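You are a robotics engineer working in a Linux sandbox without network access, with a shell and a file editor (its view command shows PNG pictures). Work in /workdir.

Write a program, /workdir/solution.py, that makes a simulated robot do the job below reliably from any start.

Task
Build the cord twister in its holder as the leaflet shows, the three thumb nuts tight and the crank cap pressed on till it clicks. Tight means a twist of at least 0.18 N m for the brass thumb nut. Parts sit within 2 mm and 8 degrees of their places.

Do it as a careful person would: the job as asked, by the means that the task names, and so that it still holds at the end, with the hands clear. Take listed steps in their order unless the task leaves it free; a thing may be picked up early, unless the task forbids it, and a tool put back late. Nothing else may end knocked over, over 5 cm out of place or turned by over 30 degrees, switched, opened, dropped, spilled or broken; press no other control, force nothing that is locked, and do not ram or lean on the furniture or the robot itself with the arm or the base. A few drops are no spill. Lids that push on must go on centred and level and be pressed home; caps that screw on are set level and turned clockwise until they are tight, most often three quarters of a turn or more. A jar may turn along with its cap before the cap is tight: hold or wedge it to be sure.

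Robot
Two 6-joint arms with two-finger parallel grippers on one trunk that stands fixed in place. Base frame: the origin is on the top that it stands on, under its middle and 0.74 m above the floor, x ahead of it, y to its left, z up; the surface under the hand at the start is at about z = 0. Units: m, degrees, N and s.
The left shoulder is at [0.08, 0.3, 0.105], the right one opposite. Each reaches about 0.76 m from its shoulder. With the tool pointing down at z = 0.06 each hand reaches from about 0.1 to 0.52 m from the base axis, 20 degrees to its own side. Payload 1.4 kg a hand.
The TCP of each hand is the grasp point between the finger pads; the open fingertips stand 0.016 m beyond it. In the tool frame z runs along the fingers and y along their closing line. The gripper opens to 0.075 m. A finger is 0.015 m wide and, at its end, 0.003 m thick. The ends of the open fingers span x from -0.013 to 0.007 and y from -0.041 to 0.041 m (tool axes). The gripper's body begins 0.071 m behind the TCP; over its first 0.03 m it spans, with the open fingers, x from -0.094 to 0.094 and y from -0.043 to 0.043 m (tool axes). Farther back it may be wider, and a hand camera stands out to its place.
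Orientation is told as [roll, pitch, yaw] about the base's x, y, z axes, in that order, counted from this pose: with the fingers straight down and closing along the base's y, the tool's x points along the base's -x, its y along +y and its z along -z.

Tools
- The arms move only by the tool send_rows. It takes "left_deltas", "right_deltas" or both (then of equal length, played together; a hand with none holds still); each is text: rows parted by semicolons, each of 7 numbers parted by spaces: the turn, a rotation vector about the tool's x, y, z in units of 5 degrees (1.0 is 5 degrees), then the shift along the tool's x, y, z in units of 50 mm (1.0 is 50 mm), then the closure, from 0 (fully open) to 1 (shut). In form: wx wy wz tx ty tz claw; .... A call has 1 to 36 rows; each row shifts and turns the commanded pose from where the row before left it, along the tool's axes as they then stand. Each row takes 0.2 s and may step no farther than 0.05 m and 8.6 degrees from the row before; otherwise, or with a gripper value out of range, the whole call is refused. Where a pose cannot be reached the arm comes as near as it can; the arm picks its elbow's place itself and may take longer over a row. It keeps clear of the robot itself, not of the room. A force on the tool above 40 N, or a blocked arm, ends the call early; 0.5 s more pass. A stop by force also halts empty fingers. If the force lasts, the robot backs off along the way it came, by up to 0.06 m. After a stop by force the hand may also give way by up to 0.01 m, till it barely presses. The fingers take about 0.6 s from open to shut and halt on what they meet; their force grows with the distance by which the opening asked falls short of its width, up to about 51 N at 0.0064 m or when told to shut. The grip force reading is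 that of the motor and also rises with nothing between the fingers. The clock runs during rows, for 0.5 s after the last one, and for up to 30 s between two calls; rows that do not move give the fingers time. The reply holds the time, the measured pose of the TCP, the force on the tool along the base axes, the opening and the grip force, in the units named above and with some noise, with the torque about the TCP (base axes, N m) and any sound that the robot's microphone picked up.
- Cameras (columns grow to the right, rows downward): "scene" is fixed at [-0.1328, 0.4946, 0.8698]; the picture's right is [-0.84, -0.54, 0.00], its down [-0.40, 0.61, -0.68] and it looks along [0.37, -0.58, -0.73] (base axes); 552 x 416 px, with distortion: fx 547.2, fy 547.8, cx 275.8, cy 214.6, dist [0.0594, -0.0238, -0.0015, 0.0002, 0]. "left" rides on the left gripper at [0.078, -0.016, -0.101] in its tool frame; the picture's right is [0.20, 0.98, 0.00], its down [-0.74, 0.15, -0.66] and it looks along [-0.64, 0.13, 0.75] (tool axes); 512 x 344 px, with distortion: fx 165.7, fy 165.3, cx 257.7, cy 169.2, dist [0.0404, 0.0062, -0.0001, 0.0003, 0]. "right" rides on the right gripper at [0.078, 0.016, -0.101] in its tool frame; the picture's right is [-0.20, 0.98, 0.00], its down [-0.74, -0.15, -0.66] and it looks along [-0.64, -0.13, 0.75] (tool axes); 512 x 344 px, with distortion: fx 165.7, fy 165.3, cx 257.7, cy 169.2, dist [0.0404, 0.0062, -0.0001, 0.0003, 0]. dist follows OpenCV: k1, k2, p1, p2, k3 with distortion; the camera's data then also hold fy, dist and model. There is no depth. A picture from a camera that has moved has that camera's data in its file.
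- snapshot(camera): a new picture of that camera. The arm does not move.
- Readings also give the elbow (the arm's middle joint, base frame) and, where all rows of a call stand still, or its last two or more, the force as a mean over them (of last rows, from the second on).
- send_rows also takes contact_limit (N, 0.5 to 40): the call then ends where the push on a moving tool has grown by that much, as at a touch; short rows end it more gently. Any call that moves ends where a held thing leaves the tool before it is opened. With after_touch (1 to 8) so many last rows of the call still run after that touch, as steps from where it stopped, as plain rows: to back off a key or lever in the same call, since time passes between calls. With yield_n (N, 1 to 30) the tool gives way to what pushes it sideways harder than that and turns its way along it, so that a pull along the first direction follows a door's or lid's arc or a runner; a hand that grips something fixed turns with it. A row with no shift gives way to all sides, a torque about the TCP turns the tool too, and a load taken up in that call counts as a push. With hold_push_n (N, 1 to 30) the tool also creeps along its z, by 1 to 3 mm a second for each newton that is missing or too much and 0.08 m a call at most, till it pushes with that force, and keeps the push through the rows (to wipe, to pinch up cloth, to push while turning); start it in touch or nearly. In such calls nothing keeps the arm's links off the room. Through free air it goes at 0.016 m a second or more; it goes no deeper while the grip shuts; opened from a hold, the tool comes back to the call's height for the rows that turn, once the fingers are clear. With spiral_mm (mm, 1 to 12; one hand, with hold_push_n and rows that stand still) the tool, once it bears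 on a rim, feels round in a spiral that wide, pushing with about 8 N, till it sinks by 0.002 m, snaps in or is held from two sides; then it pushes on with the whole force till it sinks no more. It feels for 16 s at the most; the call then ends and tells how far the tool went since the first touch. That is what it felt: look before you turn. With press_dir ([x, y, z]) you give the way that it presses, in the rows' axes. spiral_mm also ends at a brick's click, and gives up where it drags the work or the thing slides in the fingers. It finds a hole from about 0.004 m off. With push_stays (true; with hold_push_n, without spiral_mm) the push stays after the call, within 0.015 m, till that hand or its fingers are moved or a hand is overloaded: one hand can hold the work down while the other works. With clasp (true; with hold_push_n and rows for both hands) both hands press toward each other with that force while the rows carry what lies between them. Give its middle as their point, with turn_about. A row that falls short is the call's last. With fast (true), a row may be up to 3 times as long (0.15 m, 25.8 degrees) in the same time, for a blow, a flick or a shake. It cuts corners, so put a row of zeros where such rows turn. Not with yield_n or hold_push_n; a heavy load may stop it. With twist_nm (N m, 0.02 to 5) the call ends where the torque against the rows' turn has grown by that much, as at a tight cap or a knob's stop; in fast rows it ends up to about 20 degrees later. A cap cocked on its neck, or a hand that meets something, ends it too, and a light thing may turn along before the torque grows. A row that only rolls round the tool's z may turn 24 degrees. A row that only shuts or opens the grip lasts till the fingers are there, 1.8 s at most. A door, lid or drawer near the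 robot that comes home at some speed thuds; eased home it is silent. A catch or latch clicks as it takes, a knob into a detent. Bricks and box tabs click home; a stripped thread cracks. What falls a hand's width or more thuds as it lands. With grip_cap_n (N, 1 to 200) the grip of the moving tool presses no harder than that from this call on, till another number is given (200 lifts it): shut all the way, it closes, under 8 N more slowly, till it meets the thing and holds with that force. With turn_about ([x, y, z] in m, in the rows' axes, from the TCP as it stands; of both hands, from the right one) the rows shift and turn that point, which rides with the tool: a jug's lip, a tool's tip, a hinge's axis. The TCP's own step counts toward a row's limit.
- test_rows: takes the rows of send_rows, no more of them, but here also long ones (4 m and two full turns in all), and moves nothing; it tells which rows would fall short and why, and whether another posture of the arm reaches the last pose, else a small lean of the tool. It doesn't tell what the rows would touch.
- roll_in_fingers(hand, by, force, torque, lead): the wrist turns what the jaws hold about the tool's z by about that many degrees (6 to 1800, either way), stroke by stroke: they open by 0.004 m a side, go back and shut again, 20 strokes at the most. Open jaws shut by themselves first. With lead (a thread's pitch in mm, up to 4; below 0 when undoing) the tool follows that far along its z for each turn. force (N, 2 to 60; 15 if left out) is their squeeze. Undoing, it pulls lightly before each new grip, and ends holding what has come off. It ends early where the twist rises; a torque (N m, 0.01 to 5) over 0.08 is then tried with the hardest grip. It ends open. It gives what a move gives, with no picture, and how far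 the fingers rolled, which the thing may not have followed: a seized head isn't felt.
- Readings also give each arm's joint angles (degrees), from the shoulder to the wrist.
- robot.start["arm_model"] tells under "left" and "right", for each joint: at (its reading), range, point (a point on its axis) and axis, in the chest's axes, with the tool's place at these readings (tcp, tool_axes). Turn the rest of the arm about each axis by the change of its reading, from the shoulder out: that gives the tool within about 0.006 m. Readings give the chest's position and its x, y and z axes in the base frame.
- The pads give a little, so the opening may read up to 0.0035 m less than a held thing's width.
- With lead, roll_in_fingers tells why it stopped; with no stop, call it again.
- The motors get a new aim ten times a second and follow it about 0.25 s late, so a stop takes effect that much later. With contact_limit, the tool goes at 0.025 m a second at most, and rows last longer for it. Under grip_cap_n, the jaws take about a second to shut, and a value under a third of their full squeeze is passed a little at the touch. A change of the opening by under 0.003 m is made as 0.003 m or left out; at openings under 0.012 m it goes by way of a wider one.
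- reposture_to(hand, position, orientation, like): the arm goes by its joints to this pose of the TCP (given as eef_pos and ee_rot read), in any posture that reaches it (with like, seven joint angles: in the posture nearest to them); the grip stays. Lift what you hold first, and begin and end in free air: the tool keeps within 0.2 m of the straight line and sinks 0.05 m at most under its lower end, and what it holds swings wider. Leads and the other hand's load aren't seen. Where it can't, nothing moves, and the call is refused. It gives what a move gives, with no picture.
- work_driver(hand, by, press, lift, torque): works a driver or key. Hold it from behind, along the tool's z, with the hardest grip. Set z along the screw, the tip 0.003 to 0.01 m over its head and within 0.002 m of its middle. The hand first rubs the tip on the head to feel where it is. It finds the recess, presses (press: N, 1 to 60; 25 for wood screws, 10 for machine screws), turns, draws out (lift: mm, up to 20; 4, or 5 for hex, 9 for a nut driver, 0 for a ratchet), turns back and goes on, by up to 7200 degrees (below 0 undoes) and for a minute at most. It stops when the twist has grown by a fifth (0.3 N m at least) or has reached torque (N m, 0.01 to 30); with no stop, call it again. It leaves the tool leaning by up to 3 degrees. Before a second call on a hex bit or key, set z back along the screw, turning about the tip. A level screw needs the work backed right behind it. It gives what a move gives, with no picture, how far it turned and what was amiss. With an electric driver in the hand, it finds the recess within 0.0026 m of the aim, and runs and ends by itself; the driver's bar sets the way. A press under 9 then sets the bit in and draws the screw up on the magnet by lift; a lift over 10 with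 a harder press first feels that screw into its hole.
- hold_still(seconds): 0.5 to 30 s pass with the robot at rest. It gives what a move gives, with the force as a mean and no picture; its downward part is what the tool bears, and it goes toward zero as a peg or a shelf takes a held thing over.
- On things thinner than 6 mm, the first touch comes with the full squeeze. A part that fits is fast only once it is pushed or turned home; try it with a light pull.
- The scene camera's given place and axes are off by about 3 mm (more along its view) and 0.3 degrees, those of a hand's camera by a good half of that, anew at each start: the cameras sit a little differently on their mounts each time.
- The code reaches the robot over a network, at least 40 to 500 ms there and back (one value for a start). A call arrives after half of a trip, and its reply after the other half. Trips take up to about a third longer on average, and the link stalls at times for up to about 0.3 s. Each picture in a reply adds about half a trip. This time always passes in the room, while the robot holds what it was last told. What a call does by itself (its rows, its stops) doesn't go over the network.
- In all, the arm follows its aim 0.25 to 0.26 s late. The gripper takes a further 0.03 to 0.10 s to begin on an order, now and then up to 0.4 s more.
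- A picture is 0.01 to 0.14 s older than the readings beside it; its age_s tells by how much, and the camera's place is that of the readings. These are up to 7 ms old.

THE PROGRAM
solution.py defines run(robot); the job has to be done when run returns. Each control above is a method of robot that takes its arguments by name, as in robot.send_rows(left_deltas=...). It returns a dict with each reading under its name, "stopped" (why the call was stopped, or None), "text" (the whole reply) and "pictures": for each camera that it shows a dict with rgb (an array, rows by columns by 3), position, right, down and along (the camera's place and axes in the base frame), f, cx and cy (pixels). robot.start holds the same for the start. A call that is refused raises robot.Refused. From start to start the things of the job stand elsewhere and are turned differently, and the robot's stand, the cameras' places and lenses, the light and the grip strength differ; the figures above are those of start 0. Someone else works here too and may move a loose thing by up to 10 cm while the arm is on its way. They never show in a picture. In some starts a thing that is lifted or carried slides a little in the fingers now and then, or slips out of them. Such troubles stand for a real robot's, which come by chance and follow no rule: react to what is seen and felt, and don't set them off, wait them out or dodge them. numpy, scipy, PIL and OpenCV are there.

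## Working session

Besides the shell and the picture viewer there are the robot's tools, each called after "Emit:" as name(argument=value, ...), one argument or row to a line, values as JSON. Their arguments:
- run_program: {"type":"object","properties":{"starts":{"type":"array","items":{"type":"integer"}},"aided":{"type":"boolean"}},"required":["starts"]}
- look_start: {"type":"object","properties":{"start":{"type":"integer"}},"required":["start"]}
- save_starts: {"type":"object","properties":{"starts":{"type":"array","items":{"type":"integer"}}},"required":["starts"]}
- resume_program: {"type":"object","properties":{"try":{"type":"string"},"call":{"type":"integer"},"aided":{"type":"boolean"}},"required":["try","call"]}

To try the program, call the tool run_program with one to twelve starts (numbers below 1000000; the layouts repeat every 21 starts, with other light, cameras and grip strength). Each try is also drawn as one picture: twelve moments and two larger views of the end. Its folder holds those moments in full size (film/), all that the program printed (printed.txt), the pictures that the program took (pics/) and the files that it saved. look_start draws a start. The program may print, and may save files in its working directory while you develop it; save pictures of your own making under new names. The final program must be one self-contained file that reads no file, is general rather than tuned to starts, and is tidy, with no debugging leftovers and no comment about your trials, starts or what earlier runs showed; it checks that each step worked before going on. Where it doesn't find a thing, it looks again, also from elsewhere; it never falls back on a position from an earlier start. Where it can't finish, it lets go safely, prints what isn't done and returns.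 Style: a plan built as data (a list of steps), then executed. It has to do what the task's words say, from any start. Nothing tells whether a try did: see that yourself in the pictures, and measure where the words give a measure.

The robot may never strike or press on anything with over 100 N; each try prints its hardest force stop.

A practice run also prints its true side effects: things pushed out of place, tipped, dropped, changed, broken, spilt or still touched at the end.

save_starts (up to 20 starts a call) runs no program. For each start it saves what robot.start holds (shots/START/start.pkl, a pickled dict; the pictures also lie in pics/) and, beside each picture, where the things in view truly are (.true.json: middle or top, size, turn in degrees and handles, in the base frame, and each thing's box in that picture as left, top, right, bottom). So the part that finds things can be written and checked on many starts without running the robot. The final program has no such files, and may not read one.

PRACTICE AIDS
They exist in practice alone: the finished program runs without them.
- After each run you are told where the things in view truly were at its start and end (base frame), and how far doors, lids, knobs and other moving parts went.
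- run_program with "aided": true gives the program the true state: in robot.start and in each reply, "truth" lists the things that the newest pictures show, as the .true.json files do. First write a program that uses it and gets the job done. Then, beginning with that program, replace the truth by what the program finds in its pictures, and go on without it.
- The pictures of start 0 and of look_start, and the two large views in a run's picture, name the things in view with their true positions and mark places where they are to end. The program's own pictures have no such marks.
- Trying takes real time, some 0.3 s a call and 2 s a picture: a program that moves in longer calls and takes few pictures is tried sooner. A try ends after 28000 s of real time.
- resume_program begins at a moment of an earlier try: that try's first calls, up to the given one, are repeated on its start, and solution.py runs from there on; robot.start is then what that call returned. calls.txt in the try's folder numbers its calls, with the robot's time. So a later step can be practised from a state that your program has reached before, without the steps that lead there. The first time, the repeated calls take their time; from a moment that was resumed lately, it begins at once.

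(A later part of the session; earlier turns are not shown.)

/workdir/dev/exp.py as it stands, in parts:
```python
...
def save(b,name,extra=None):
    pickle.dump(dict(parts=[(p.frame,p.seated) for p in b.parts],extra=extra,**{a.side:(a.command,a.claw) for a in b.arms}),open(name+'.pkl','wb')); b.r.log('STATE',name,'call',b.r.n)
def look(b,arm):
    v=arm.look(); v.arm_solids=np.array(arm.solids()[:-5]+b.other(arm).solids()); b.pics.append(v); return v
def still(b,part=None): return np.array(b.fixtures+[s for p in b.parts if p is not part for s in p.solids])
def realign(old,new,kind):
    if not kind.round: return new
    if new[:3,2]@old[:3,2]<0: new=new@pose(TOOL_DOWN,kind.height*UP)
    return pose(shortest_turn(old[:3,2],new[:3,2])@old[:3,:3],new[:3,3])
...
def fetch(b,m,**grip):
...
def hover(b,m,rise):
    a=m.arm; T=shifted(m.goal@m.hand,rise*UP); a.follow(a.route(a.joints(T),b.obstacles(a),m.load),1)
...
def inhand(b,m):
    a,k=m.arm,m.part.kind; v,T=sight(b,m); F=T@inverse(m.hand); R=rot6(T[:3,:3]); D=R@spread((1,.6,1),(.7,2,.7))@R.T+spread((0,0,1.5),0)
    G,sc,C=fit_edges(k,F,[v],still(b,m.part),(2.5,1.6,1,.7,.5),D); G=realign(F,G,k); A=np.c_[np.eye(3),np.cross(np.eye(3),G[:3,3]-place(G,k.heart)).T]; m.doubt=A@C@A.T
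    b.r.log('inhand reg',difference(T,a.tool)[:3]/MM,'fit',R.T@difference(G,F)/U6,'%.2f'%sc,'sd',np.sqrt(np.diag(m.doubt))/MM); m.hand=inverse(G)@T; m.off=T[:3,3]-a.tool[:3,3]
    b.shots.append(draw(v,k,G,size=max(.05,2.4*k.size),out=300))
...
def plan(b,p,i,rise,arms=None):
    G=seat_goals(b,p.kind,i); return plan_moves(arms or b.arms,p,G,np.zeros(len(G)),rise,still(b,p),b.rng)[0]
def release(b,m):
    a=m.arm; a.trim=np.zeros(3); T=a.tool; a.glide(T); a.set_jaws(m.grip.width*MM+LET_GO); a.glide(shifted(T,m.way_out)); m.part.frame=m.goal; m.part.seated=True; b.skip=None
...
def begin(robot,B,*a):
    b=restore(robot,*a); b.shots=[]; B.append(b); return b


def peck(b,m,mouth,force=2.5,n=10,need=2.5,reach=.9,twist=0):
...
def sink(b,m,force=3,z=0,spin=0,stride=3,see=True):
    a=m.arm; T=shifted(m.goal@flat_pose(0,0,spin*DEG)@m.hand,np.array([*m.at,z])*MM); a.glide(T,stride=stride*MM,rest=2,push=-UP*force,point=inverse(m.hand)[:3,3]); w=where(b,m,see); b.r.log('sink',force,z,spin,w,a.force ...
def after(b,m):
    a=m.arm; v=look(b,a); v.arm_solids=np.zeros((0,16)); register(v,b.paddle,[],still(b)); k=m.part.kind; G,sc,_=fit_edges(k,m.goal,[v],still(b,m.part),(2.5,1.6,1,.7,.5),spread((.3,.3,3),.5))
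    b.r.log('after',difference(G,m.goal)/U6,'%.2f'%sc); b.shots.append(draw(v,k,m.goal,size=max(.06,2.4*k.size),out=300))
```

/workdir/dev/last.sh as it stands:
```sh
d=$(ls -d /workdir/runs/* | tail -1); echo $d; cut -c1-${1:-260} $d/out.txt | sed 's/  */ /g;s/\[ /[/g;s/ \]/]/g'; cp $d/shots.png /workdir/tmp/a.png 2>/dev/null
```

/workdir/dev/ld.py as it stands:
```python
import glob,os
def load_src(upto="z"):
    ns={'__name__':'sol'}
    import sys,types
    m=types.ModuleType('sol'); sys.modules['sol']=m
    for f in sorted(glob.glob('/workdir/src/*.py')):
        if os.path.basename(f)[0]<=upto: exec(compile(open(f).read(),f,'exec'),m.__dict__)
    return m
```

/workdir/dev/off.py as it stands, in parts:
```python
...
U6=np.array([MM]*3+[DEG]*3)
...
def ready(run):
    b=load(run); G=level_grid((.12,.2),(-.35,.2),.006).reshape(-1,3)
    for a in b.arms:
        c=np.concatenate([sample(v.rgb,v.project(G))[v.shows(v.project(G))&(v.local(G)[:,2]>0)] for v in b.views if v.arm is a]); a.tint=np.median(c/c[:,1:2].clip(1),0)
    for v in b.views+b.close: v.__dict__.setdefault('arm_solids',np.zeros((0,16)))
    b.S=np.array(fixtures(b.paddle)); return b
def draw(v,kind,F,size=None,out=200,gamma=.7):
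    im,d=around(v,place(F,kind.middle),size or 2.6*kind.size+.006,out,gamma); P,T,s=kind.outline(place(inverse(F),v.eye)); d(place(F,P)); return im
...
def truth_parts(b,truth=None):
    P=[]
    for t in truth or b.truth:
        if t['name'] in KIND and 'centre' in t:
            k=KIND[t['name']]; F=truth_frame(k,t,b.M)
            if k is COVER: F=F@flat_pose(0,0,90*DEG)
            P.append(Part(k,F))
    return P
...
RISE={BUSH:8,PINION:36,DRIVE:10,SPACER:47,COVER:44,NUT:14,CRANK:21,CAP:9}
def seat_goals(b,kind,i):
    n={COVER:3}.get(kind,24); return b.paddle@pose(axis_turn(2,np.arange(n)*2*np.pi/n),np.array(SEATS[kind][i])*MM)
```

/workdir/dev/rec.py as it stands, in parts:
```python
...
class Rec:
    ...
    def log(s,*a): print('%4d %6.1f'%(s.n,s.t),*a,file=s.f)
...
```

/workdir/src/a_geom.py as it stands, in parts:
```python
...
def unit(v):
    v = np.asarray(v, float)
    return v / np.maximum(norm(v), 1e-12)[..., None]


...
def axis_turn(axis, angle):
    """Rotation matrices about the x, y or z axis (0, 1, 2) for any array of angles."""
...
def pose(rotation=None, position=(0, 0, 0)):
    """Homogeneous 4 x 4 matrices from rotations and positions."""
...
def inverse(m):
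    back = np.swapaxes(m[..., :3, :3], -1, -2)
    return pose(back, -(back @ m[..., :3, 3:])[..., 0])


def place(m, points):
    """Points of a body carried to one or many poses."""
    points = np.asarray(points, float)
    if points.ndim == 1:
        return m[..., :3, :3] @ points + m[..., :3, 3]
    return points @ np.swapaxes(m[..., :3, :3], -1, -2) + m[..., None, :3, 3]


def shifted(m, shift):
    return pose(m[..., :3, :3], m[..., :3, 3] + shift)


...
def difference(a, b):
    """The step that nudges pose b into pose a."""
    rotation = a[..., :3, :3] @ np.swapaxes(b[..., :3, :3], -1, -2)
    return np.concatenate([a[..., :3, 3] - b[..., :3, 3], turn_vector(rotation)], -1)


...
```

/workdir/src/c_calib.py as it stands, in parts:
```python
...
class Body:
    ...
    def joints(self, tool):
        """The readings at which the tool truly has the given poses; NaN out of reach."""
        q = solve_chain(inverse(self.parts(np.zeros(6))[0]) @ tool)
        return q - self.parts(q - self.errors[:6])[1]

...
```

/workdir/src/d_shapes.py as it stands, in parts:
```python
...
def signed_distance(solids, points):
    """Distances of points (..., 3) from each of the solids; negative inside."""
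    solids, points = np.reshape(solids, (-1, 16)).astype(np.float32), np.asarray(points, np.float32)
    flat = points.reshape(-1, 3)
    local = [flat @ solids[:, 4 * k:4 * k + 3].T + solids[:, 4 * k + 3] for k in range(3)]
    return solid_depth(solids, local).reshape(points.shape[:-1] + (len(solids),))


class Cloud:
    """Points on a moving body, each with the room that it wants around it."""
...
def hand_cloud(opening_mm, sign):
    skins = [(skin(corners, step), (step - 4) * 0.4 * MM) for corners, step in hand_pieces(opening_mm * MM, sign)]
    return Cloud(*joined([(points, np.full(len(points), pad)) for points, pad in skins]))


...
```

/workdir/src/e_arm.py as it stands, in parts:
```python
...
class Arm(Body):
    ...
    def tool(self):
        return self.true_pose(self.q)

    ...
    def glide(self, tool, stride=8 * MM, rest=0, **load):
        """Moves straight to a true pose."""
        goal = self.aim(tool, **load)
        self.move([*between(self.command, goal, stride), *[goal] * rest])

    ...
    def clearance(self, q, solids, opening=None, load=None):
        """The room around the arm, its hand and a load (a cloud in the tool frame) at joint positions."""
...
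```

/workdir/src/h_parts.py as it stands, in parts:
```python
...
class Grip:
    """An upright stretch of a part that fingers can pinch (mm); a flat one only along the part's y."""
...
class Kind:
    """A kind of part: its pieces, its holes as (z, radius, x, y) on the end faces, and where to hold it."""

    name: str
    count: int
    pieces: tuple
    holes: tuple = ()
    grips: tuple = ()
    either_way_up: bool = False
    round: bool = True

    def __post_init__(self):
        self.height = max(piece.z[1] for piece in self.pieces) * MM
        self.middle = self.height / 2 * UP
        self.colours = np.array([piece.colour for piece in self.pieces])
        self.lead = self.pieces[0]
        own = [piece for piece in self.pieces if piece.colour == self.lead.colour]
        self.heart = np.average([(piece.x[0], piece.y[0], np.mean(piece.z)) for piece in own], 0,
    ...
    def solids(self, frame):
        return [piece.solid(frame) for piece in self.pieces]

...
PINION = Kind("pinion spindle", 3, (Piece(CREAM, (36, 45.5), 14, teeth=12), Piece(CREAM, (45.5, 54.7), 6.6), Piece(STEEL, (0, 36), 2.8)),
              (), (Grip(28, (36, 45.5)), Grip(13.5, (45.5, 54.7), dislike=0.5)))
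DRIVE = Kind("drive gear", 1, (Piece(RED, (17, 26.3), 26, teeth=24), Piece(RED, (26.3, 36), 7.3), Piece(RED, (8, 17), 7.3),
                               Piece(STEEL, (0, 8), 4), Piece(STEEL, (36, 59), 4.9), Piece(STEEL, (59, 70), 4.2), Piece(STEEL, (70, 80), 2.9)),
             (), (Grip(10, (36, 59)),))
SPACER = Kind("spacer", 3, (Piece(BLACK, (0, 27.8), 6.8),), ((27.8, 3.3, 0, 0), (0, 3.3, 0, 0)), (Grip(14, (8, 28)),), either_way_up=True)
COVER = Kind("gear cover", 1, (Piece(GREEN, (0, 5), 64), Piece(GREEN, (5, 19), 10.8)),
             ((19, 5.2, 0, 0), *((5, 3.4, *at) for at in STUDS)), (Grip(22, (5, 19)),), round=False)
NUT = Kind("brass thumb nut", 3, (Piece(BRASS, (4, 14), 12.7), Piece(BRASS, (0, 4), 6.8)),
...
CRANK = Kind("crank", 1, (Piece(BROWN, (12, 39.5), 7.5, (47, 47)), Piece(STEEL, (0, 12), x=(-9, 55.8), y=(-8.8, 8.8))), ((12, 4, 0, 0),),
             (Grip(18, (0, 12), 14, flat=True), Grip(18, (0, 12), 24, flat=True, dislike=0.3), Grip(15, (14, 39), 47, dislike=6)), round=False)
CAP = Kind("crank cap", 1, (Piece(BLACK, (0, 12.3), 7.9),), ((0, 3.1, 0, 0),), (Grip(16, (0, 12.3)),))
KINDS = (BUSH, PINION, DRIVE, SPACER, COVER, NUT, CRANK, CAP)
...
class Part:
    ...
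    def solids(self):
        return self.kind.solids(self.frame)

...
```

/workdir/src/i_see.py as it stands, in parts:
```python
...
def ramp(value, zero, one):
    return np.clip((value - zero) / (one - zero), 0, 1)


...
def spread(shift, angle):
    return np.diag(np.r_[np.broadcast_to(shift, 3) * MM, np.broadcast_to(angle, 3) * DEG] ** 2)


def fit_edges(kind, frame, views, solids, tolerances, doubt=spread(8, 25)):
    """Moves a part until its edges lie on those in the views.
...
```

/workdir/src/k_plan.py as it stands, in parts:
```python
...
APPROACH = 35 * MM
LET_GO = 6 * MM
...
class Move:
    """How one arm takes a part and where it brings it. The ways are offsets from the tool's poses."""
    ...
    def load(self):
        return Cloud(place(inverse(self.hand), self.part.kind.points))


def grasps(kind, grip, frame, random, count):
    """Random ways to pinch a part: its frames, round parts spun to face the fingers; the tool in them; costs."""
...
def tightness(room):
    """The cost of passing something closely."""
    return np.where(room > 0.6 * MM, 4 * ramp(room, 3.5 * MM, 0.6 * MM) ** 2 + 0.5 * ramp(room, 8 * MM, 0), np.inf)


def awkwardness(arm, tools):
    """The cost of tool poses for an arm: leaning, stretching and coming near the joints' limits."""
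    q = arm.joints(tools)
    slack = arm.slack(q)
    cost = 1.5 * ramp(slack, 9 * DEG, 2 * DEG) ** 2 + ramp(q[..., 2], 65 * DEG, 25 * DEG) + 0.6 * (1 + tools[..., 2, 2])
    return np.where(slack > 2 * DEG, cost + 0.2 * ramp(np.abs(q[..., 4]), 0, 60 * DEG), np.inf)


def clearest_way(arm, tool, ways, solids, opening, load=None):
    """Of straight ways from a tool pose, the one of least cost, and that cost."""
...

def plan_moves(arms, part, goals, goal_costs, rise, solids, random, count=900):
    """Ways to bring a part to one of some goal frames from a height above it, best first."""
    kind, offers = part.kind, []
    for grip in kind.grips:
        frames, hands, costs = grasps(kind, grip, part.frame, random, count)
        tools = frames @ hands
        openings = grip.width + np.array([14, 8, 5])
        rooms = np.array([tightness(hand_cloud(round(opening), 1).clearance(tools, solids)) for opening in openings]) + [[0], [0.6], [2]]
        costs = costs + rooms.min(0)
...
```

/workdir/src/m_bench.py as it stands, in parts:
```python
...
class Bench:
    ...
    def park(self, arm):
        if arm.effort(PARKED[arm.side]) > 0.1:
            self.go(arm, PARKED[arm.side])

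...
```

View /workdir/start0/pics/000_scene.png

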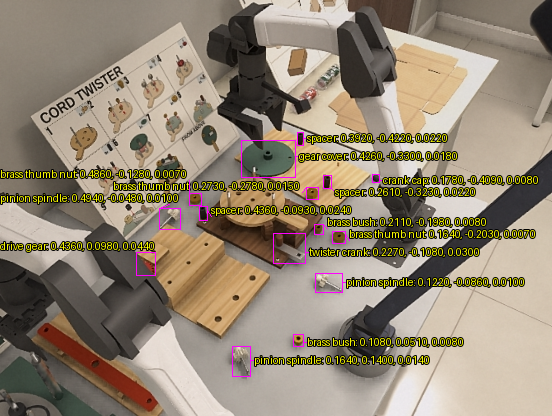

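```bash
cd /workdir; python - <<'E'
s=open('src/k_plan.py').read()
i=s.index('def plan_moves')
s=s[:i]+'''def blindness(tools):
    """The cost of tool poses at which the hand's camera looks too flatly at the work."""
    return 2 * ramp(place(tools, (0.078, 0, -0.101))[..., 2] - tools[..., 2, 3], 85 * MM, 10 * MM)


def offers(arms, part, goals, goal_costs, rise, solids, random, keep=40):
    """Grasps that suit a part both where it is and at one of some goal frames, and a height above that."""
    kind, found = part.kind, []
    for grip in kind.grips:
        frames, hands, costs = grasps(kind, grip, part.frame, random, 900)
        tools = frames @ hands
        openings = grip.width + np.array([14, 8, 5])
        rooms = np.array([tightness(hand_cloud(round(opening), 1).clearance(tools, solids)) for opening in openings]) + [[0], [0.6], [2]]
        costs = costs + rooms.min(0) + blindness(tools) / 2
        for arm in arms:
            picking = costs + awkwardness(arm, tools) / 2
            which = np.flatnonzero(picking < np.inf)
            goal, k = np.nonzero(goals[:, 2, :3] @ hands[which, :3, 2].T < -0.3)
            some = random.permutation(len(k))[:6000]
            goal, k = goal[some], which[k[some]]
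            if not len(k):
                continue
            ends = goals[goal] @ hands[k]
            total = picking[k] + goal_costs[goal] + blindness(ends) + np.maximum(awkwardness(arm, ends), awkwardness(arm, shifted(ends, rise * UP)))
            some = np.argsort(total)[:min(1200, np.isfinite(total).sum())]
            total = total[some] + tightness(hand_cloud(round(grip.width + LET_GO / MM), arm.sign).clearance(ends[some], solids))
            for i in np.argsort(total)[:min(keep, np.isfinite(total).sum())]:
                j = k[some[i]]
                found.append(Move(arm, part, grip, openings[rooms[:, j].argmin()] * MM, frames[j], hands[j], goals[goal[some[i]]], total[i]))
    return sorted(found, key=lambda move: move.cost)


def best_move(candidates, rise, solids):
    """Gives offers their ways in and out, and picks the best of them, if any will do."""
    best = None
    for count, move in enumerate(candidates):
        if best and count > 5 and move.cost > best.cost - 0.3:
            break
        arm, pick, end, width = move.arm, move.start @ move.hand, move.goal @ move.hand, move.grip.width * MM
        backs = [[APPROACH * unit(share * UP - (1 - share) * tool[:3, 2]) for share in (0, 0.5, 1)] for tool in (pick, end)]
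        with_part = [np.concatenate([solids, move.part.kind.solids(frame)]) for frame in (move.start, move.goal)]
        move.way_in, a = clearest_way(arm, pick, backs[0], with_part[0], move.opening)
        move.way_up, b = clearest_way(arm, pick, [0.7 * way for way in backs[0][::-1]], solids, width, move.load)
        move.way_out, c = clearest_way(arm, end, [share * way for share in (1, 0.6) for way in backs[1]], with_part[1], width + LET_GO)
        move.cost += (a + b + c + clearest_way(arm, end, [rise * UP], solids, width)[1]) / 2
        if move.cost < (best.cost if best else np.inf):
            best = move
    return best


def resting_places(kind, paddle, solids, random, count=900):
    """Frames in which a part could be put down on free table."""
    turns = axis_turn(2, random.uniform(0, 2 * math.pi, count)) @ axis_turn(1, np.radians(random.choice(kind.rests, count)))
    spots = random.uniform((0.13, paddle[1, 3] - 0.28, 0), (0.3, paddle[1, 3] + 0.32, 0), (count, 3))
    frames = pose(turns, spots - turns @ kind.middle)
    frames[:, 2, 3] -= place(frames, kind.points)[..., 2].min(1)
    raised = solids[signed_distance(solids, (0.2, 0, -0.05)) > 0]
    return frames[Cloud(kind.points).clearance(frames, raised) > 16 * MM]


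def plan_relay(arms, part, seat, paddle, solids, random):
    """A move that puts a part down where and how it is best taken again for its seat."""
    places = resting_places(part.kind, paddle, solids, random)
    onward = offers(arms, Part(part.kind, seat), places, np.zeros(len(places)), 15 * MM, solids, random, 150)
    handy = np.min([awkwardness(arm, pose(TOOL_DOWN, places[:, :3, 3] + 0.03 * UP)) for arm in arms], 0)
    for goals, costs in (([move.goal for move in onward], [move.cost for move in onward]), (places, 8 + handy)):
        move = len(goals) and best_move(offers(arms, part, np.array(goals), np.array(costs), 15 * MM, solids, random), 15 * MM, solids)
        if move:
            return move
    return None
'''
open('src/k_plan.py','w').write(s)
s=open('src/h_parts.py').read()
s=s.replace("    grips: tuple = ()\n    either","    grips: tuple = ()\n    rests: tuple = (0, 90, -90, 180)\n    either")
s=s.replace("Grip(13.5, (45.5, 54.7), dislike=0.5)))","Grip(13.5, (45.5, 54.7), dislike=0.5)), (90, -90))")
s=s.replace("(), (Grip(10, (36, 59)),))","(), (Grip(10, (36, 59)),), (37, -37))")
s=s.replace("(Grip(22, (5, 19)),), round=False)","(Grip(22, (5, 19)),), (0,), round=False)")
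s=s.replace("dislike=6)), round=False)","dislike=6)), (0,), round=False)")
open('src/h_parts.py','w').write(s)
E
cat > tmp/p1.py <<'E'
import sys;sys.path.insert(0,'dev')
from off import *
ln=lambda T:np.degrees(np.arccos(-T[2,2])); tl=lambda F:np.degrees(np.arccos(np.clip(F[2,2],-1,1)))
for run in sys.argv[1:]:
    b=ready('runs/'+run); P=truth_parts(b); rng=np.random.default_rng(0); o=[]; t0=time.process_time()
    for kind in KINDS:
        for i,p in enumerate([p for p in P if p.kind is kind][:3]):
            S=np.array(list(b.S)+[s for q in P if q is not p for s in q.solids]); G=seat_goals(b,kind,i); rise=(RISE[kind]+10)*MM; w=kind.name.split()[-1][:3]+'%d:'%tl(p.frame)
            for hop in range(3):
                m=best_move(offers(b.arms,p,G,np.zeros(len(G)),rise,S,rng),rise,S)
                if m and m.cost<6: break
                r=plan_relay(b.arms,p,G[0],b.paddle,S,rng)
                if not r or m and r.cost>m.cost-1.5: break
                w+='%s[%s%.1f>%d]'%('%.0f'%m.cost if m else '',r.arm.side[0],r.cost,tl(r.goal)); p.frame=r.goal
            o.append(w+('%s%.1f(%d,%d)'%(m.arm.side[0],m.cost,ln(m.start@m.hand),ln(m.goal@m.hand)) if m else 'NONE@%s'%(place(inverse(b.paddle),p.heart)/MM).round().astype(int)))
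            p.frame=G[0]
    print(run,'y%.2f'%b.paddle[1,3],'%.0fs'%(time.process_time()-t0),*o)
E
export OMP_NUM_THREADS=1 OPENBLAS_NUM_THREADS=1; (python tmp/p1.py 008_start2 008_start3 008_start9 008_start10 008_start11 008_start12 008_start13 > tmp/o1.txt 2>&1 &  python tmp/p1.py 007_start{0,1,4,6,7} 008_start14 > tmp/o2.txt 2>&1; wait); cat tmp/o1.txt tmp/o2.txt
```

```text
008_start2 y-0.06 26s bus0:l5.0(3,3) bus0:l1.9(1,1) bus0:r1.9(1,1) spi90:[l2.4>90]l5.7(36,53) spi90:[r3.3>90]r2.0(38,52) spi73:r1.4(21,51) gea0:l0.8(32,32) spa0:r1.5(13,13) spa0:r0.9(8,8) spa0:r0.9(2,2) cov0:r0.7(23,23) nut0:r0.9(8,8) nut0:l2.6(26,26) nut14:r1.8(19,7) cra0:r1.1(8,8) cap0:r1.0(10,10)
008_start3 y-0.25 47s bus0:r2.3(4,4) bus0:r2.1(0,0) bus70:[l6.5>0]r2.8(4,4) spi90:[r8.5>90][l2.4>90]r3.2(22,67) spi73:r3.5(6,66) spi73:NONE@[-170 -151   15] gea0:r1.3(4,4) spa90:[r8.9>90]l5.7(18,72) spa0:r0.8(8,8) spa0:r0.9(2,2) cov4:r0.6(13,9) nut0:r0.7(1,1) nut0:r0.6(2,2) nut45:r2.5(15,35) cra0:[l15.4>0]r0.8(5,5) cap0:r1.0(5,5)
008_start9 y-0.05 38s bus0:r2.3(4,4) bus0:l2.2(0,0) bus0:r2.1(3,3) spi90:[l5.0>90]l4.7(34,55) spi90:r2.9(33,57) spi73:NONE@[240 272  15] gea0:r0.9(29,29) spa0:r0.9(30,30) spa0:r0.9(9,9) spa0:l0.8(14,14) cov0:r0.7(18,18) nut0:l1.0(14,14) nut0:l2.6(24,24) nut50:l1.5(10,51) cra0:r1.1(11,11) cap180:[r12.2>180][l8.8>180][l8.9>180]NONE@[-201   61    6]
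008_start10 y-0.15 45s bus0:r2.7(2,2) bus0:r2.6(4,4) bus0:r2.5(0,0) spi90:r2.8(37,52) spi90:r5.4(36,56) spi3:r4.0(31,34) gea0:r1.2(31,31) spa0:r0.9(2,2) spa0:[l2.0>0]r0.9(4,4) spa0:l2.7(34,34) cov0:r0.5(5,5) nut0:NONE@[-84  42  18] nut43:NONE@[-103 -124   12] nut0:r0.9(5,5) cra0:r0.8(5,5) cap180:[r8.9>180][r8.9>180][r8.9>180]NONE@[-152  102    6]
008_start11 y-0.05 70s bus0:r2.3(4,4) bus0:l5.5(10,10) bus0:r2.9(2,2) spi90:[r8.4>90]6[l4.5>90][r3.2>90]NONE@[-164   39   14] spi80:l3.2(18,61) spi73:[r8.8>90][l2.6>90]r3.1(45,44) gea0:l0.8(29,29) spa0:l0.8(19,19) spa0:r0.9(8,8) spa0:NONE@[-36   1  24] cov0:r0.7(22,22) nut0:NONE@[-17  46  18] nut0:r0.7(1,1) nut0:8[l5.3>0]l1.8(17,17) cra0:r1.0(15,15) cap0:r1.1(10,10)
008_start12 y-0.11 50s bus0:r2.3(4,4) bus0:r1.9(1,1) bus0:r5.0(1,1) spi90:NONE@[ 55 241  18] spi90:7[r2.1>90]r2.4(36,53) spi90:[l11.2>90]r1.9(26,63) gea0:l1.0(30,30) spa0:r1.0(10,10) spa90:[r9.1>90]r5.6(21,68) spa0:r0.9(3,3) cov0:r0.6(9,9) nut0:r0.8(6,6) nut0:NONE@[-166 -245    8] nut0:NONE@[ 10 -40  18] cra0:r0.9(8,8) cap0:r1.2(6,6)
008_start13 y-0.10 54s bus0:r3.3(4,4) bus0:r2.9(1,1) bus0:r2.3(1,1) spi90:[l5.3>90]l4.2(36,53) spi73:[l12.3>90]r2.1(33,56) spi90:[l2.5>90]r2.1(35,55) gea0:r1.1(17,17) spa73:r3.5(16,70) spa0:r0.9(21,21) spa0:NONE@[-84  30  24] cov0:r0.7(11,11) nut50:NONE@[-126 -266   12] nut0:r8.4(13,13) nut0:l4.5(39,39) cra0:r1.0(12,12) cap0:r1.2(8,8)
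007_start0 y-0.15 33s bus0:[l2.0>0]r2.7(0,0) bus0:r2.2(2,2) bus0:9[l3.5>0]r2.1(0,0) spi90:r2.8(39,51) spi73:r1.4(22,50) spi73:r3.1(16,58) gea0:l1.1(36,36) spa0:r0.9(10,10) spa0:r0.8(6,6) spa0:r0.9(4,4) cov0:r0.6(11,11) nut0:r0.8(10,10) nut0:r0.8(7,7) nut0:l2.9(24,24) cra0:r1.6(36,36) cap89:r7.4(25,64)
007_start1 y-0.06 52s bus0:l5.8(10,10) bus0:l3.6(4,4) bus0:l2.6(2,2) spi90:[r3.5>90][l7.0>90]r3.7(23,66) spi73:r1.3(20,52) spi73:l3.1(16,56) gea36:l0.7(20,32) spa0:r1.2(11,11) spa0:r1.0(9,9) spa90:[r10.2>90][l8.7>90]r4.9(19,70) cov4:r1.2(17,19) nut0:NONE@[ 7 80 18] nut0:l2.9(24,24) nut180:[r9.4>180][l9.3>180][l9.2>180]NONE@[-187    1    6] cra0:l3.8(16,16) cap0:r1.3(13,13)
007_start4 y-0.16 84s bus0:r3.8(4,4) bus0:6[l2.5>0]r2.5(2,2) bus0:8[l2.3>0][r1.9>0]r2.3(0,0) spi90:[l8.4>90][r4.5>90]r2.9(44,45) spi73:r1.3(22,50) spi73:r3.2(6,68) gea0:r1.1(19,19) spa0:r0.9(23,23) spa90:11[r8.7>90]r6.6(28,61) spa0:NONE@[-217 -213   14] cov0:r0.6(9,9) nut21:[r10.5>0]r0.8(8,8) nut0:NONE@[-34  46  18] nut0:NONE@[-197 -272    8] cra10:6[l2.0>0]r1.1(7,7) cap0:r1.3(9,9)
007_start6 y-0.05 44s bus0:r2.3(4,4) bus7:l2.6(8,1) bus0:NONE@[-8 95  9] spi90:r5.9(45,44) spi90:[l2.6>90]r2.0(39,50) spi73:r1.2(15,57) gea36:l0.8(22,35) spa0:r1.0(22,22) spa0:NONE@[-13 -38  24] spa0:r0.9(5,5) cov0:r0.7(23,23) nut0:r1.2(16,16) nut0:r0.8(6,6) nut0:r0.7(3,3) cra0:r0.9(12,12) cap0:NONE@[-15  40  17]
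007_start7 y-0.06 54s bus0:l3.8(4,4) bus0:l3.4(2,2) bus0:r2.8(3,3) spi90:14[r4.3>90]l4.6(35,54) spi90:[l8.1>90]r2.2(45,44) spi73:l1.7(31,41) gea0:l0.9(26,26) spa90:[r9.2>90]r6.4(22,67) spa90:[r11.7>90]r6.1(23,66) spa0:r0.9(24,24) cov0:r0.6(14,14) nut0:r0.8(10,10) nut0:l5.2(31,31) nut0:[l5.7>0]r0.6(2,2) cra0:r1.1(12,12) cap0:r1.1(10,10)
008_start14 y-0.06 37s bus0:7[r4.6>0]r2.0(0,0) bus0:l2.5(2,2) bus0:r2.3(0,0) spi96:[r2.7>90]l4.2(36,53) spi90:[l2.3>90]r5.3(36,54) spi90:l4.2(21,68) gea0:l0.9(32,32) spa0:r0.9(22,22) spa0:r1.2(6,6) spa0:r0.8(2,2) cov6:r0.7(13,11) nut0:l1.3(16,16) nut0:l3.1(29,29) nut0:r0.8(0,0) cra21:r0.9(23,7) cap0:r3.0(23,23)
```

```bash
cd /workdir; python - <<'E'
s=open('dev/exp.py').read()
s=s.replace("return plan_moves(arms or b.arms,p,G,np.zeros(len(G)),rise,still(b,p),b.rng)[0]","return best_move(offers(arms or b.arms,p,G,np.zeros(len(G)),rise,still(b,p),b.rng),rise,still(b,p))")
s+='''
ln=lambda T:np.degrees(np.arccos(-T[2,2])); tl=lambda F:np.degrees(np.arccos(np.clip(F[2,2],-1,1)))
def say(b,m): b.r.log('MOVE',m.part.kind.name,m.arm.side,'%.1f'%m.cost,'grip',m.grip.width,inverse(m.hand)[:3,3]/MM,'leans %d %d'%(ln(m.start@m.hand),ln(m.goal@m.hand)),'camx %.1f'%(m.goal@m.hand)[2,0],m.goal[:3,3]/MM)
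def relay(b,p,i):
    m=plan_relay(b.arms,p,seat_goals(b,p.kind,i)[0],b.paddle,still(b,p),b.rng); say(b,m); a=m.arm; k=p.kind
    fetch(b,m); hover(b,m,15*MM); a.glide(shifted(m.goal@m.hand,-.5*MM*UP),stride=5*MM,rest=1); release(b,m); p.seated=False
    v=look(b,a); F,sc,_=fit_edges(k,p.frame,[v],still(b,p),(4,2.5,1.6,1,.7,.5),spread((4,4,.5),(8,8,8))); F=realign(p.frame,F,k); b.r.log('laid',difference(F,p.frame)/U6,'%.2f'%sc); p.frame=F; b.shots.append(draw(v,k,F,size=max(.05,2.4*k.size),out=300))
def ready_move(b,p,i,rise,limit=6):
    for _ in range(3):
        m=plan(b,p,i,rise)
        if m and m.cost<limit: break
        relay(b,p,i)
    say(b,m); return m
'''
open('dev/exp.py','w').write(s)
E
cat > solution.py <<'E'
import sys;sys.path.insert(0,'/workdir/dev')
from exp import *
@main
def run(robot,B):
    b=begin(robot,B,'008_start2','014_start2/s1.pkl'); log=b.r.log
    for i,j in enumerate((2,1,0)):
        p=[p for p in b.parts if p.kind is PINION][j]; m=ready_move(b,p,i,46*MM); a=m.arm
        fetch(b,m); hover(b,m,46*MM); inhand(b,m)
        if peck(b,m,36,n=14):
            for f,z in ((2,20),(2,0),(6,0)): sink(b,m,f,z)
        else: break
        release(b,m); after(b,m)
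    b.park(a); save(b,'s2')
E
cat dev/rec.py | head -30
```

```text
"""Dev recorder: wraps the robot, logs calls to out.txt, keeps truth."""
import sys,pickle,time,traceback,copy,numpy as np
sys.path.insert(0,'/workdir/dev')
class Rec:
    def __init__(s,robot):
        s.r=robot; s.start=robot.start; s.Refused=robot.Refused; s.f=open('out.txt','w',buffering=1); s.n=0; s.truth=robot.start.get('truth'); s.t=0; s.calls=[]
    def log(s,*a): print('%4d %6.1f'%(s.n,s.t),*a,file=s.f)
    def __getattr__(s,name):
        def call(**kw):
            r=getattr(s.r,name)(**kw); s.n+=1; s.t=r.get('t',s.t)
            if r.get('truth'): s.truth=r['truth']
            ex=[l for l in r['text'].split('\n') if not l.startswith(('t:','left_','right_','chest','right joints','left joints','taken'))]
            if ex or r['stopped']: s.log('   !',name,{k:v for k,v in kw.items() if 'deltas' not in k},r['stopped'],ex)
            s.calls.append((s.n,name,kw,{k:v for k,v in r.items() if k not in('pictures','truth')}))
            return r
        return call
def freeze(v):
    d={k:x for k,x in v.__dict__.items() if k not in('arm','rgb','open')}; d['side']=v.arm.side if v.arm else None
    import cv2; d['png']=cv2.imencode('.png',v.rgb)[1]; d['open']=np.packbits(v.open); return d
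def thaw(d,sol,arms=None):
    import cv2; v=sol.View.__new__(sol.View); v.__dict__.update({k:x for k,x in d.items() if k!='png'}); v.rgb=cv2.imdecode(d['png'],1)
    v.open=np.unpackbits(d['open']).reshape(v.rgb.shape[:2]).astype(bool); v.arm=arms and arms[d['side']]; return v
```

Emit:
resume_program(
  try="014_start2",
  call=148,
)

```text
start 2: the program ran to its end; ended at 345 s after 48 calls; force stops 0; side effects: tw spindle1 is still touched; picture: runs/015_start2/film.png
truly, at the start (base frame, m): brass bush middle [0.32, 0.146, 0.012], turned -113.0 degrees; pinion spindle middle [0.448, 0.11, 0.018], turned 29.0 degrees; spacer middle [0.476, -0.025, 0.014], turned -23.0 degrees; brass bush middle [0.199, 0.054, 0.008], turned -68.0 degrees; pinion spindle middle [0.152, 0.237, 0.014], turned -67.0 degrees; spacer middle [0.313, -0.284, 0.022], turned 8.0 degrees; brass bush middle [0.099, 0.155, 0.008], turned 28.0 degrees; pinion spindle middle [0.187, 0.14, 0.01], turned -103.0 degrees; spacer middle [0.176, -0.072, 0.014], turned -165.0 degrees; drive gear middle [0.506, 0.25, 0.04], turned -95.0 degrees; gear cover middle [0.443, -0.25, 0.018], turned -90.0 degrees; twister crank middle [0.504, -0.114, 0.02], turned 99.0 degrees; brass thumb nut middle [0.121, -0.048, 0.007], turned -10.0 degrees; brass thumb nut middle [0.172, -0.198, 0.007], turned -43.0 degrees; brass thumb nut middle [0.307, -0.161, 0.009], turned 93.0 degrees; crank cap middle [0.329, -0.235, 0.015], turned 168.0 degrees
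truly, at the end (base frame, m): brass bush middle [0.329, -0.023, 0.059], turned -90.0 degrees; pinion spindle middle [0.447, 0.111, 0.018], turned 28.0 degrees; spacer middle [0.476, -0.025, 0.014], turned -23.0 degrees; pinion spindle middle [0.166, -0.127, 0.038], turned -69.0 degrees; spacer middle [0.313, -0.284, 0.022], turned 8.0 degrees; brass bush middle [0.33, -0.086, 0.059], turned 50.0 degrees; pinion spindle middle [0.383, -0.054, 0.059], turned -17.0 degrees; spacer middle [0.176, -0.072, 0.014], turned -165.0 degrees; drive gear middle [0.506, 0.25, 0.04], turned -95.0 degrees; gear cover middle [0.443, -0.25, 0.018], turned -90.0 degrees; twister crank middle [0.504, -0.114, 0.02], turned 99.0 degrees; brass thumb nut middle [0.121, -0.048, 0.007], turned -10.0 degrees; brass thumb nut middle [0.172, -0.198, 0.007], turned -43.0 degrees; brass thumb nut middle [0.307, -0.161, 0.009], turned 93.0 degrees; crank cap middle [0.329, -0.235, 0.015], turned 168.0 degrees; twister paddle middle [0.317, -0.055, 0.078], turned -89.0 degrees
truly, parts that move: flat box lid flap turns from 90 (shut) to 0 (open) degrees: 0 at the start, 0 to 0 on the way, 0 at the end
^^^^
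  File "solution.py", line 7, in run
    p=[p for p in b.parts if p.kind is PINION][j]; m=ready_move(b,p,i,46*MM); a=m.arm
                                                     ~~~~~~~~~~^^^^^^^^^^^^^
  File "/workdir/dev/exp.py", line 93, in ready_move
    relay(b,p,i)
    ~~~~~^^^^^^^
  File "/workdir/dev/exp.py", line 87, in relay
    fetch(b,m); hover(b,m,15*MM); a.glide(shifted(m.goal@m.hand,-.5*MM*UP),stride=5*MM,rest=1); release(b,m); p.seated=False
                ~~~~~^^^^^^^^^^^
  File "/workdir/dev/exp.py", line 40, in hover
    a=m.arm; T=shifted(m.goal@m.hand,rise*UP); a.follow(a.route(a.joints(T),b.obstacles(a),m.load),1)
                                                        ~~~~~~~^^^^^^^^^^^^^^^^^^^^^^^^^^^^^^^^^^^
  File "/workdir/src/e_arm.py", line 146, in route
    raise Trouble(f"no clear way for the {self.side} arm")
sol.Trouble: no clear way for the left arm
```

```bash
cd /workdir; sh dev/last.sh
```

```text
/workdir/runs/015_start2
 0 0.0 MOVE pinion spindle left 3.8 grip 13.5 [-49.22 -0. 37.31] leans 15 64 camx 0.9 [373.91 -58.51 31.5]
 2 263.4 refit pinion spindle [-0.55 1.3 -0.85 0.48 1.07 0.47] 0.45
 6 268.0 grip [-0.57 0.2 0.17 0.01 0.12 0.29] open 12.2 54.0 after [-0.71 0.53 0.2 0.19 0.05 0.02]
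 9 273.4 inhand reg [0.52 0.1 -0.47] fit [-0.02 0.1 0. -0. 0.13 -0.01] 0.79 sd [1.06 1.33 1.26]
 11 274.6 hover [-1.52 -2.33 0.17 0.21 -0.31 -0.23]
 13 277.2 peck 0 [0.04 -0.01 0.02] [-1.39 1.22 -9.6 1.53 -0.74 -0.7] [-2.4 -0.6 -0.3]
 15 279.4 sink 2 20 0 [-1.16 1.36 11.71 1.34 -1.06 -0.57] [2. -0.3 0.7] 0.01
 17 282.0 sink 2 0 0 [-0.92 0.96 -0.34 0.61 -0.88 -0.34] [0.4 -0.6 2.] 0.05
 19 284.7 sink 6 0 0 [-1.21 0.59 -0.47 0.29 -0.38 -0.26] [-1.1 -0.5 5.7] 0.03
 23 289.2 after [-0.09 0.12 -0.79 -0.03 -0.04 0.] 0.38
 23 289.2 MOVE pinion spindle right 3.5 grip 28 [-40.95 0. 14.97] leans 16 2 camx -0.1 [179.38 -107.71 14.]
 26 306.1 refit pinion spindle [-0.96 -0.67 -1.02 -0.44 1.27 0.53] 0.48
 31 311.4 grip [0.59 0.11 0.01 0.02 -0.25 0.13] open 25.5 54.0 after [-0.11 1.56 0.65 0.33 -0.24 -0.05]
 38 320.9 laid [-0.52 0.57 -2.38 -1. 3.21 -0.3] 0.53
 38 320.9 MOVE pinion spindle left 2.1 grip 28 [39.98 0. 15.35] leans 3 1 camx 0.0 [168.35 123.42 13.87]
 41 337.8 refit pinion spindle [-0.63 0.54 1.08 0.41 -1.38 -0.22] 0.41
 47 343.7 grip [-1.02 0.88 -0.97 0.4 0.14 0.03] open 26.0 54.0 after [-0.38 0.44 -0.99 0.27 0.2 0.14]
```

```bash
cd /workdir; cat > tmp/d1.py <<'E'
import sys;sys.path.insert(0,'dev')
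from exp import *
b=ready('runs/008_start2'); b.parts=truth_parts(b); b.fixtures=list(b.S); b.rng=np.random.default_rng(0)
D=pickle.load(open('runs/014_start2/s1.pkl','rb'))
for p,(F,s) in zip(b.parts,D['parts']): p.frame=F
P=[p for p in b.parts if p.kind is PINION]; P[2].frame=seat_goals(b,PINION,0)[0]; p=P[1]
S=still(b,p); G=seat_goals(b,PINION,1)
for k in range(3):
    r=plan_relay(b.arms,p,G[0],b.paddle,S,b.rng); print('relay',r.arm.side,r.cost,r.goal[:3,3]/MM,r.goal[:3,2],np.degrees(r.arm.joints(np.array([r.start,r.goal])@r.hand)).round())
    O=offers(b.arms,Part(PINION,r.goal),G,np.zeros(len(G)),46*MM,S,b.rng); print(len(O),[(m.arm.side[0],round(m.cost,1),int(ln(m.start@m.hand)),int(ln(m.goal@m.hand))) for m in O[:6]])
    m=best_move(O,46*MM,S); print(m and (m.cost,np.degrees(m.arm.joints(np.array([m.start,m.goal])@m.hand)).round()))
print(np.degrees(b.arms[0].limits).T,np.degrees(b.arms[1].limits).T)
C=pickle.load(open('runs/015_start2/cmds.pkl','rb')); print(np.degrees(C[-1][2]))
E
export OMP_NUM_THREADS=1 OPENBLAS_NUM_THREADS=1; python tmp/d1.py
```

```text
relay right 4.458176102161116 [166.   69.4  14. ] [-0.34 -0.94  0.  ] [[ 79.  51.  52.  56.  -2. -54.]
 [ 74.  14. 110.  42.   1.   3.]]
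57 [('r', np.float64(1.9), 43, 46), ('r', np.float64(2.0), 31, 58), ('r', np.float64(2.0), 45, 44), ('r', np.float64(2.1), 45, 45), ('r', np.float64(2.4), 27, 62), ('r', np.float64(2.5), 33, 56)]
(np.float64(2.1619870972316315), array([[ 72.,  -8., 145.,  -2.,   5.,   2.],
       [ 70.,  32.,  93.,  65., -44.,  79.]]))
relay right 3.0989698396429044 [147.48  87.95  14.  ] [-0.28 -0.96  0.  ] [[ 75.  56.  45.  62.  11. -51.]
 [ 77.  27.  93.  58.   1.   3.]]
57 [('r', np.float64(1.7), 34, 55), ('r', np.float64(1.8), 34, 55), ('r', np.float64(1.8), 37, 53), ('r', np.float64(1.8), 36, 54), ('r', np.float64(1.9), 45, 45), ('r', np.float64(1.9), 45, 45)]
(np.float64(1.95323448072021), array([[ 76.,  -0., 133.,  12.,   3.,   3.],
       [ 72.,  36.,  93.,  67., -53.,  72.]]))
relay right 8.96773940638139 [ 173.54 -123.02   14.  ] [-1.   -0.08  0.  ] [[ 75.  58.  41.  65.  12. -51.]
 [ 53.  -9. 135.  53.   1. -42.]]
80 [('r', np.float64(1.7), 32, 58), ('r', np.float64(1.7), 41, 48), ('r', np.float64(1.8), 36, 53), ('r', np.float64(1.9), 31, 58), ('r', np.float64(2.0), 46, 43), ('l', np.float64(2.3), 46, 43)]
None
[[-148.  -88.   25.  -88.  -88. -118.]
 [ 173.  118.  175.   88.   88.  118.]] [[-173.  -88.   25.  -88.  -88. -118.]
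 [ 148.  118.  175.   88.   88.  118.]]
[-85.38  45.5   55.46  77.87  -0.07 -73.51]
```

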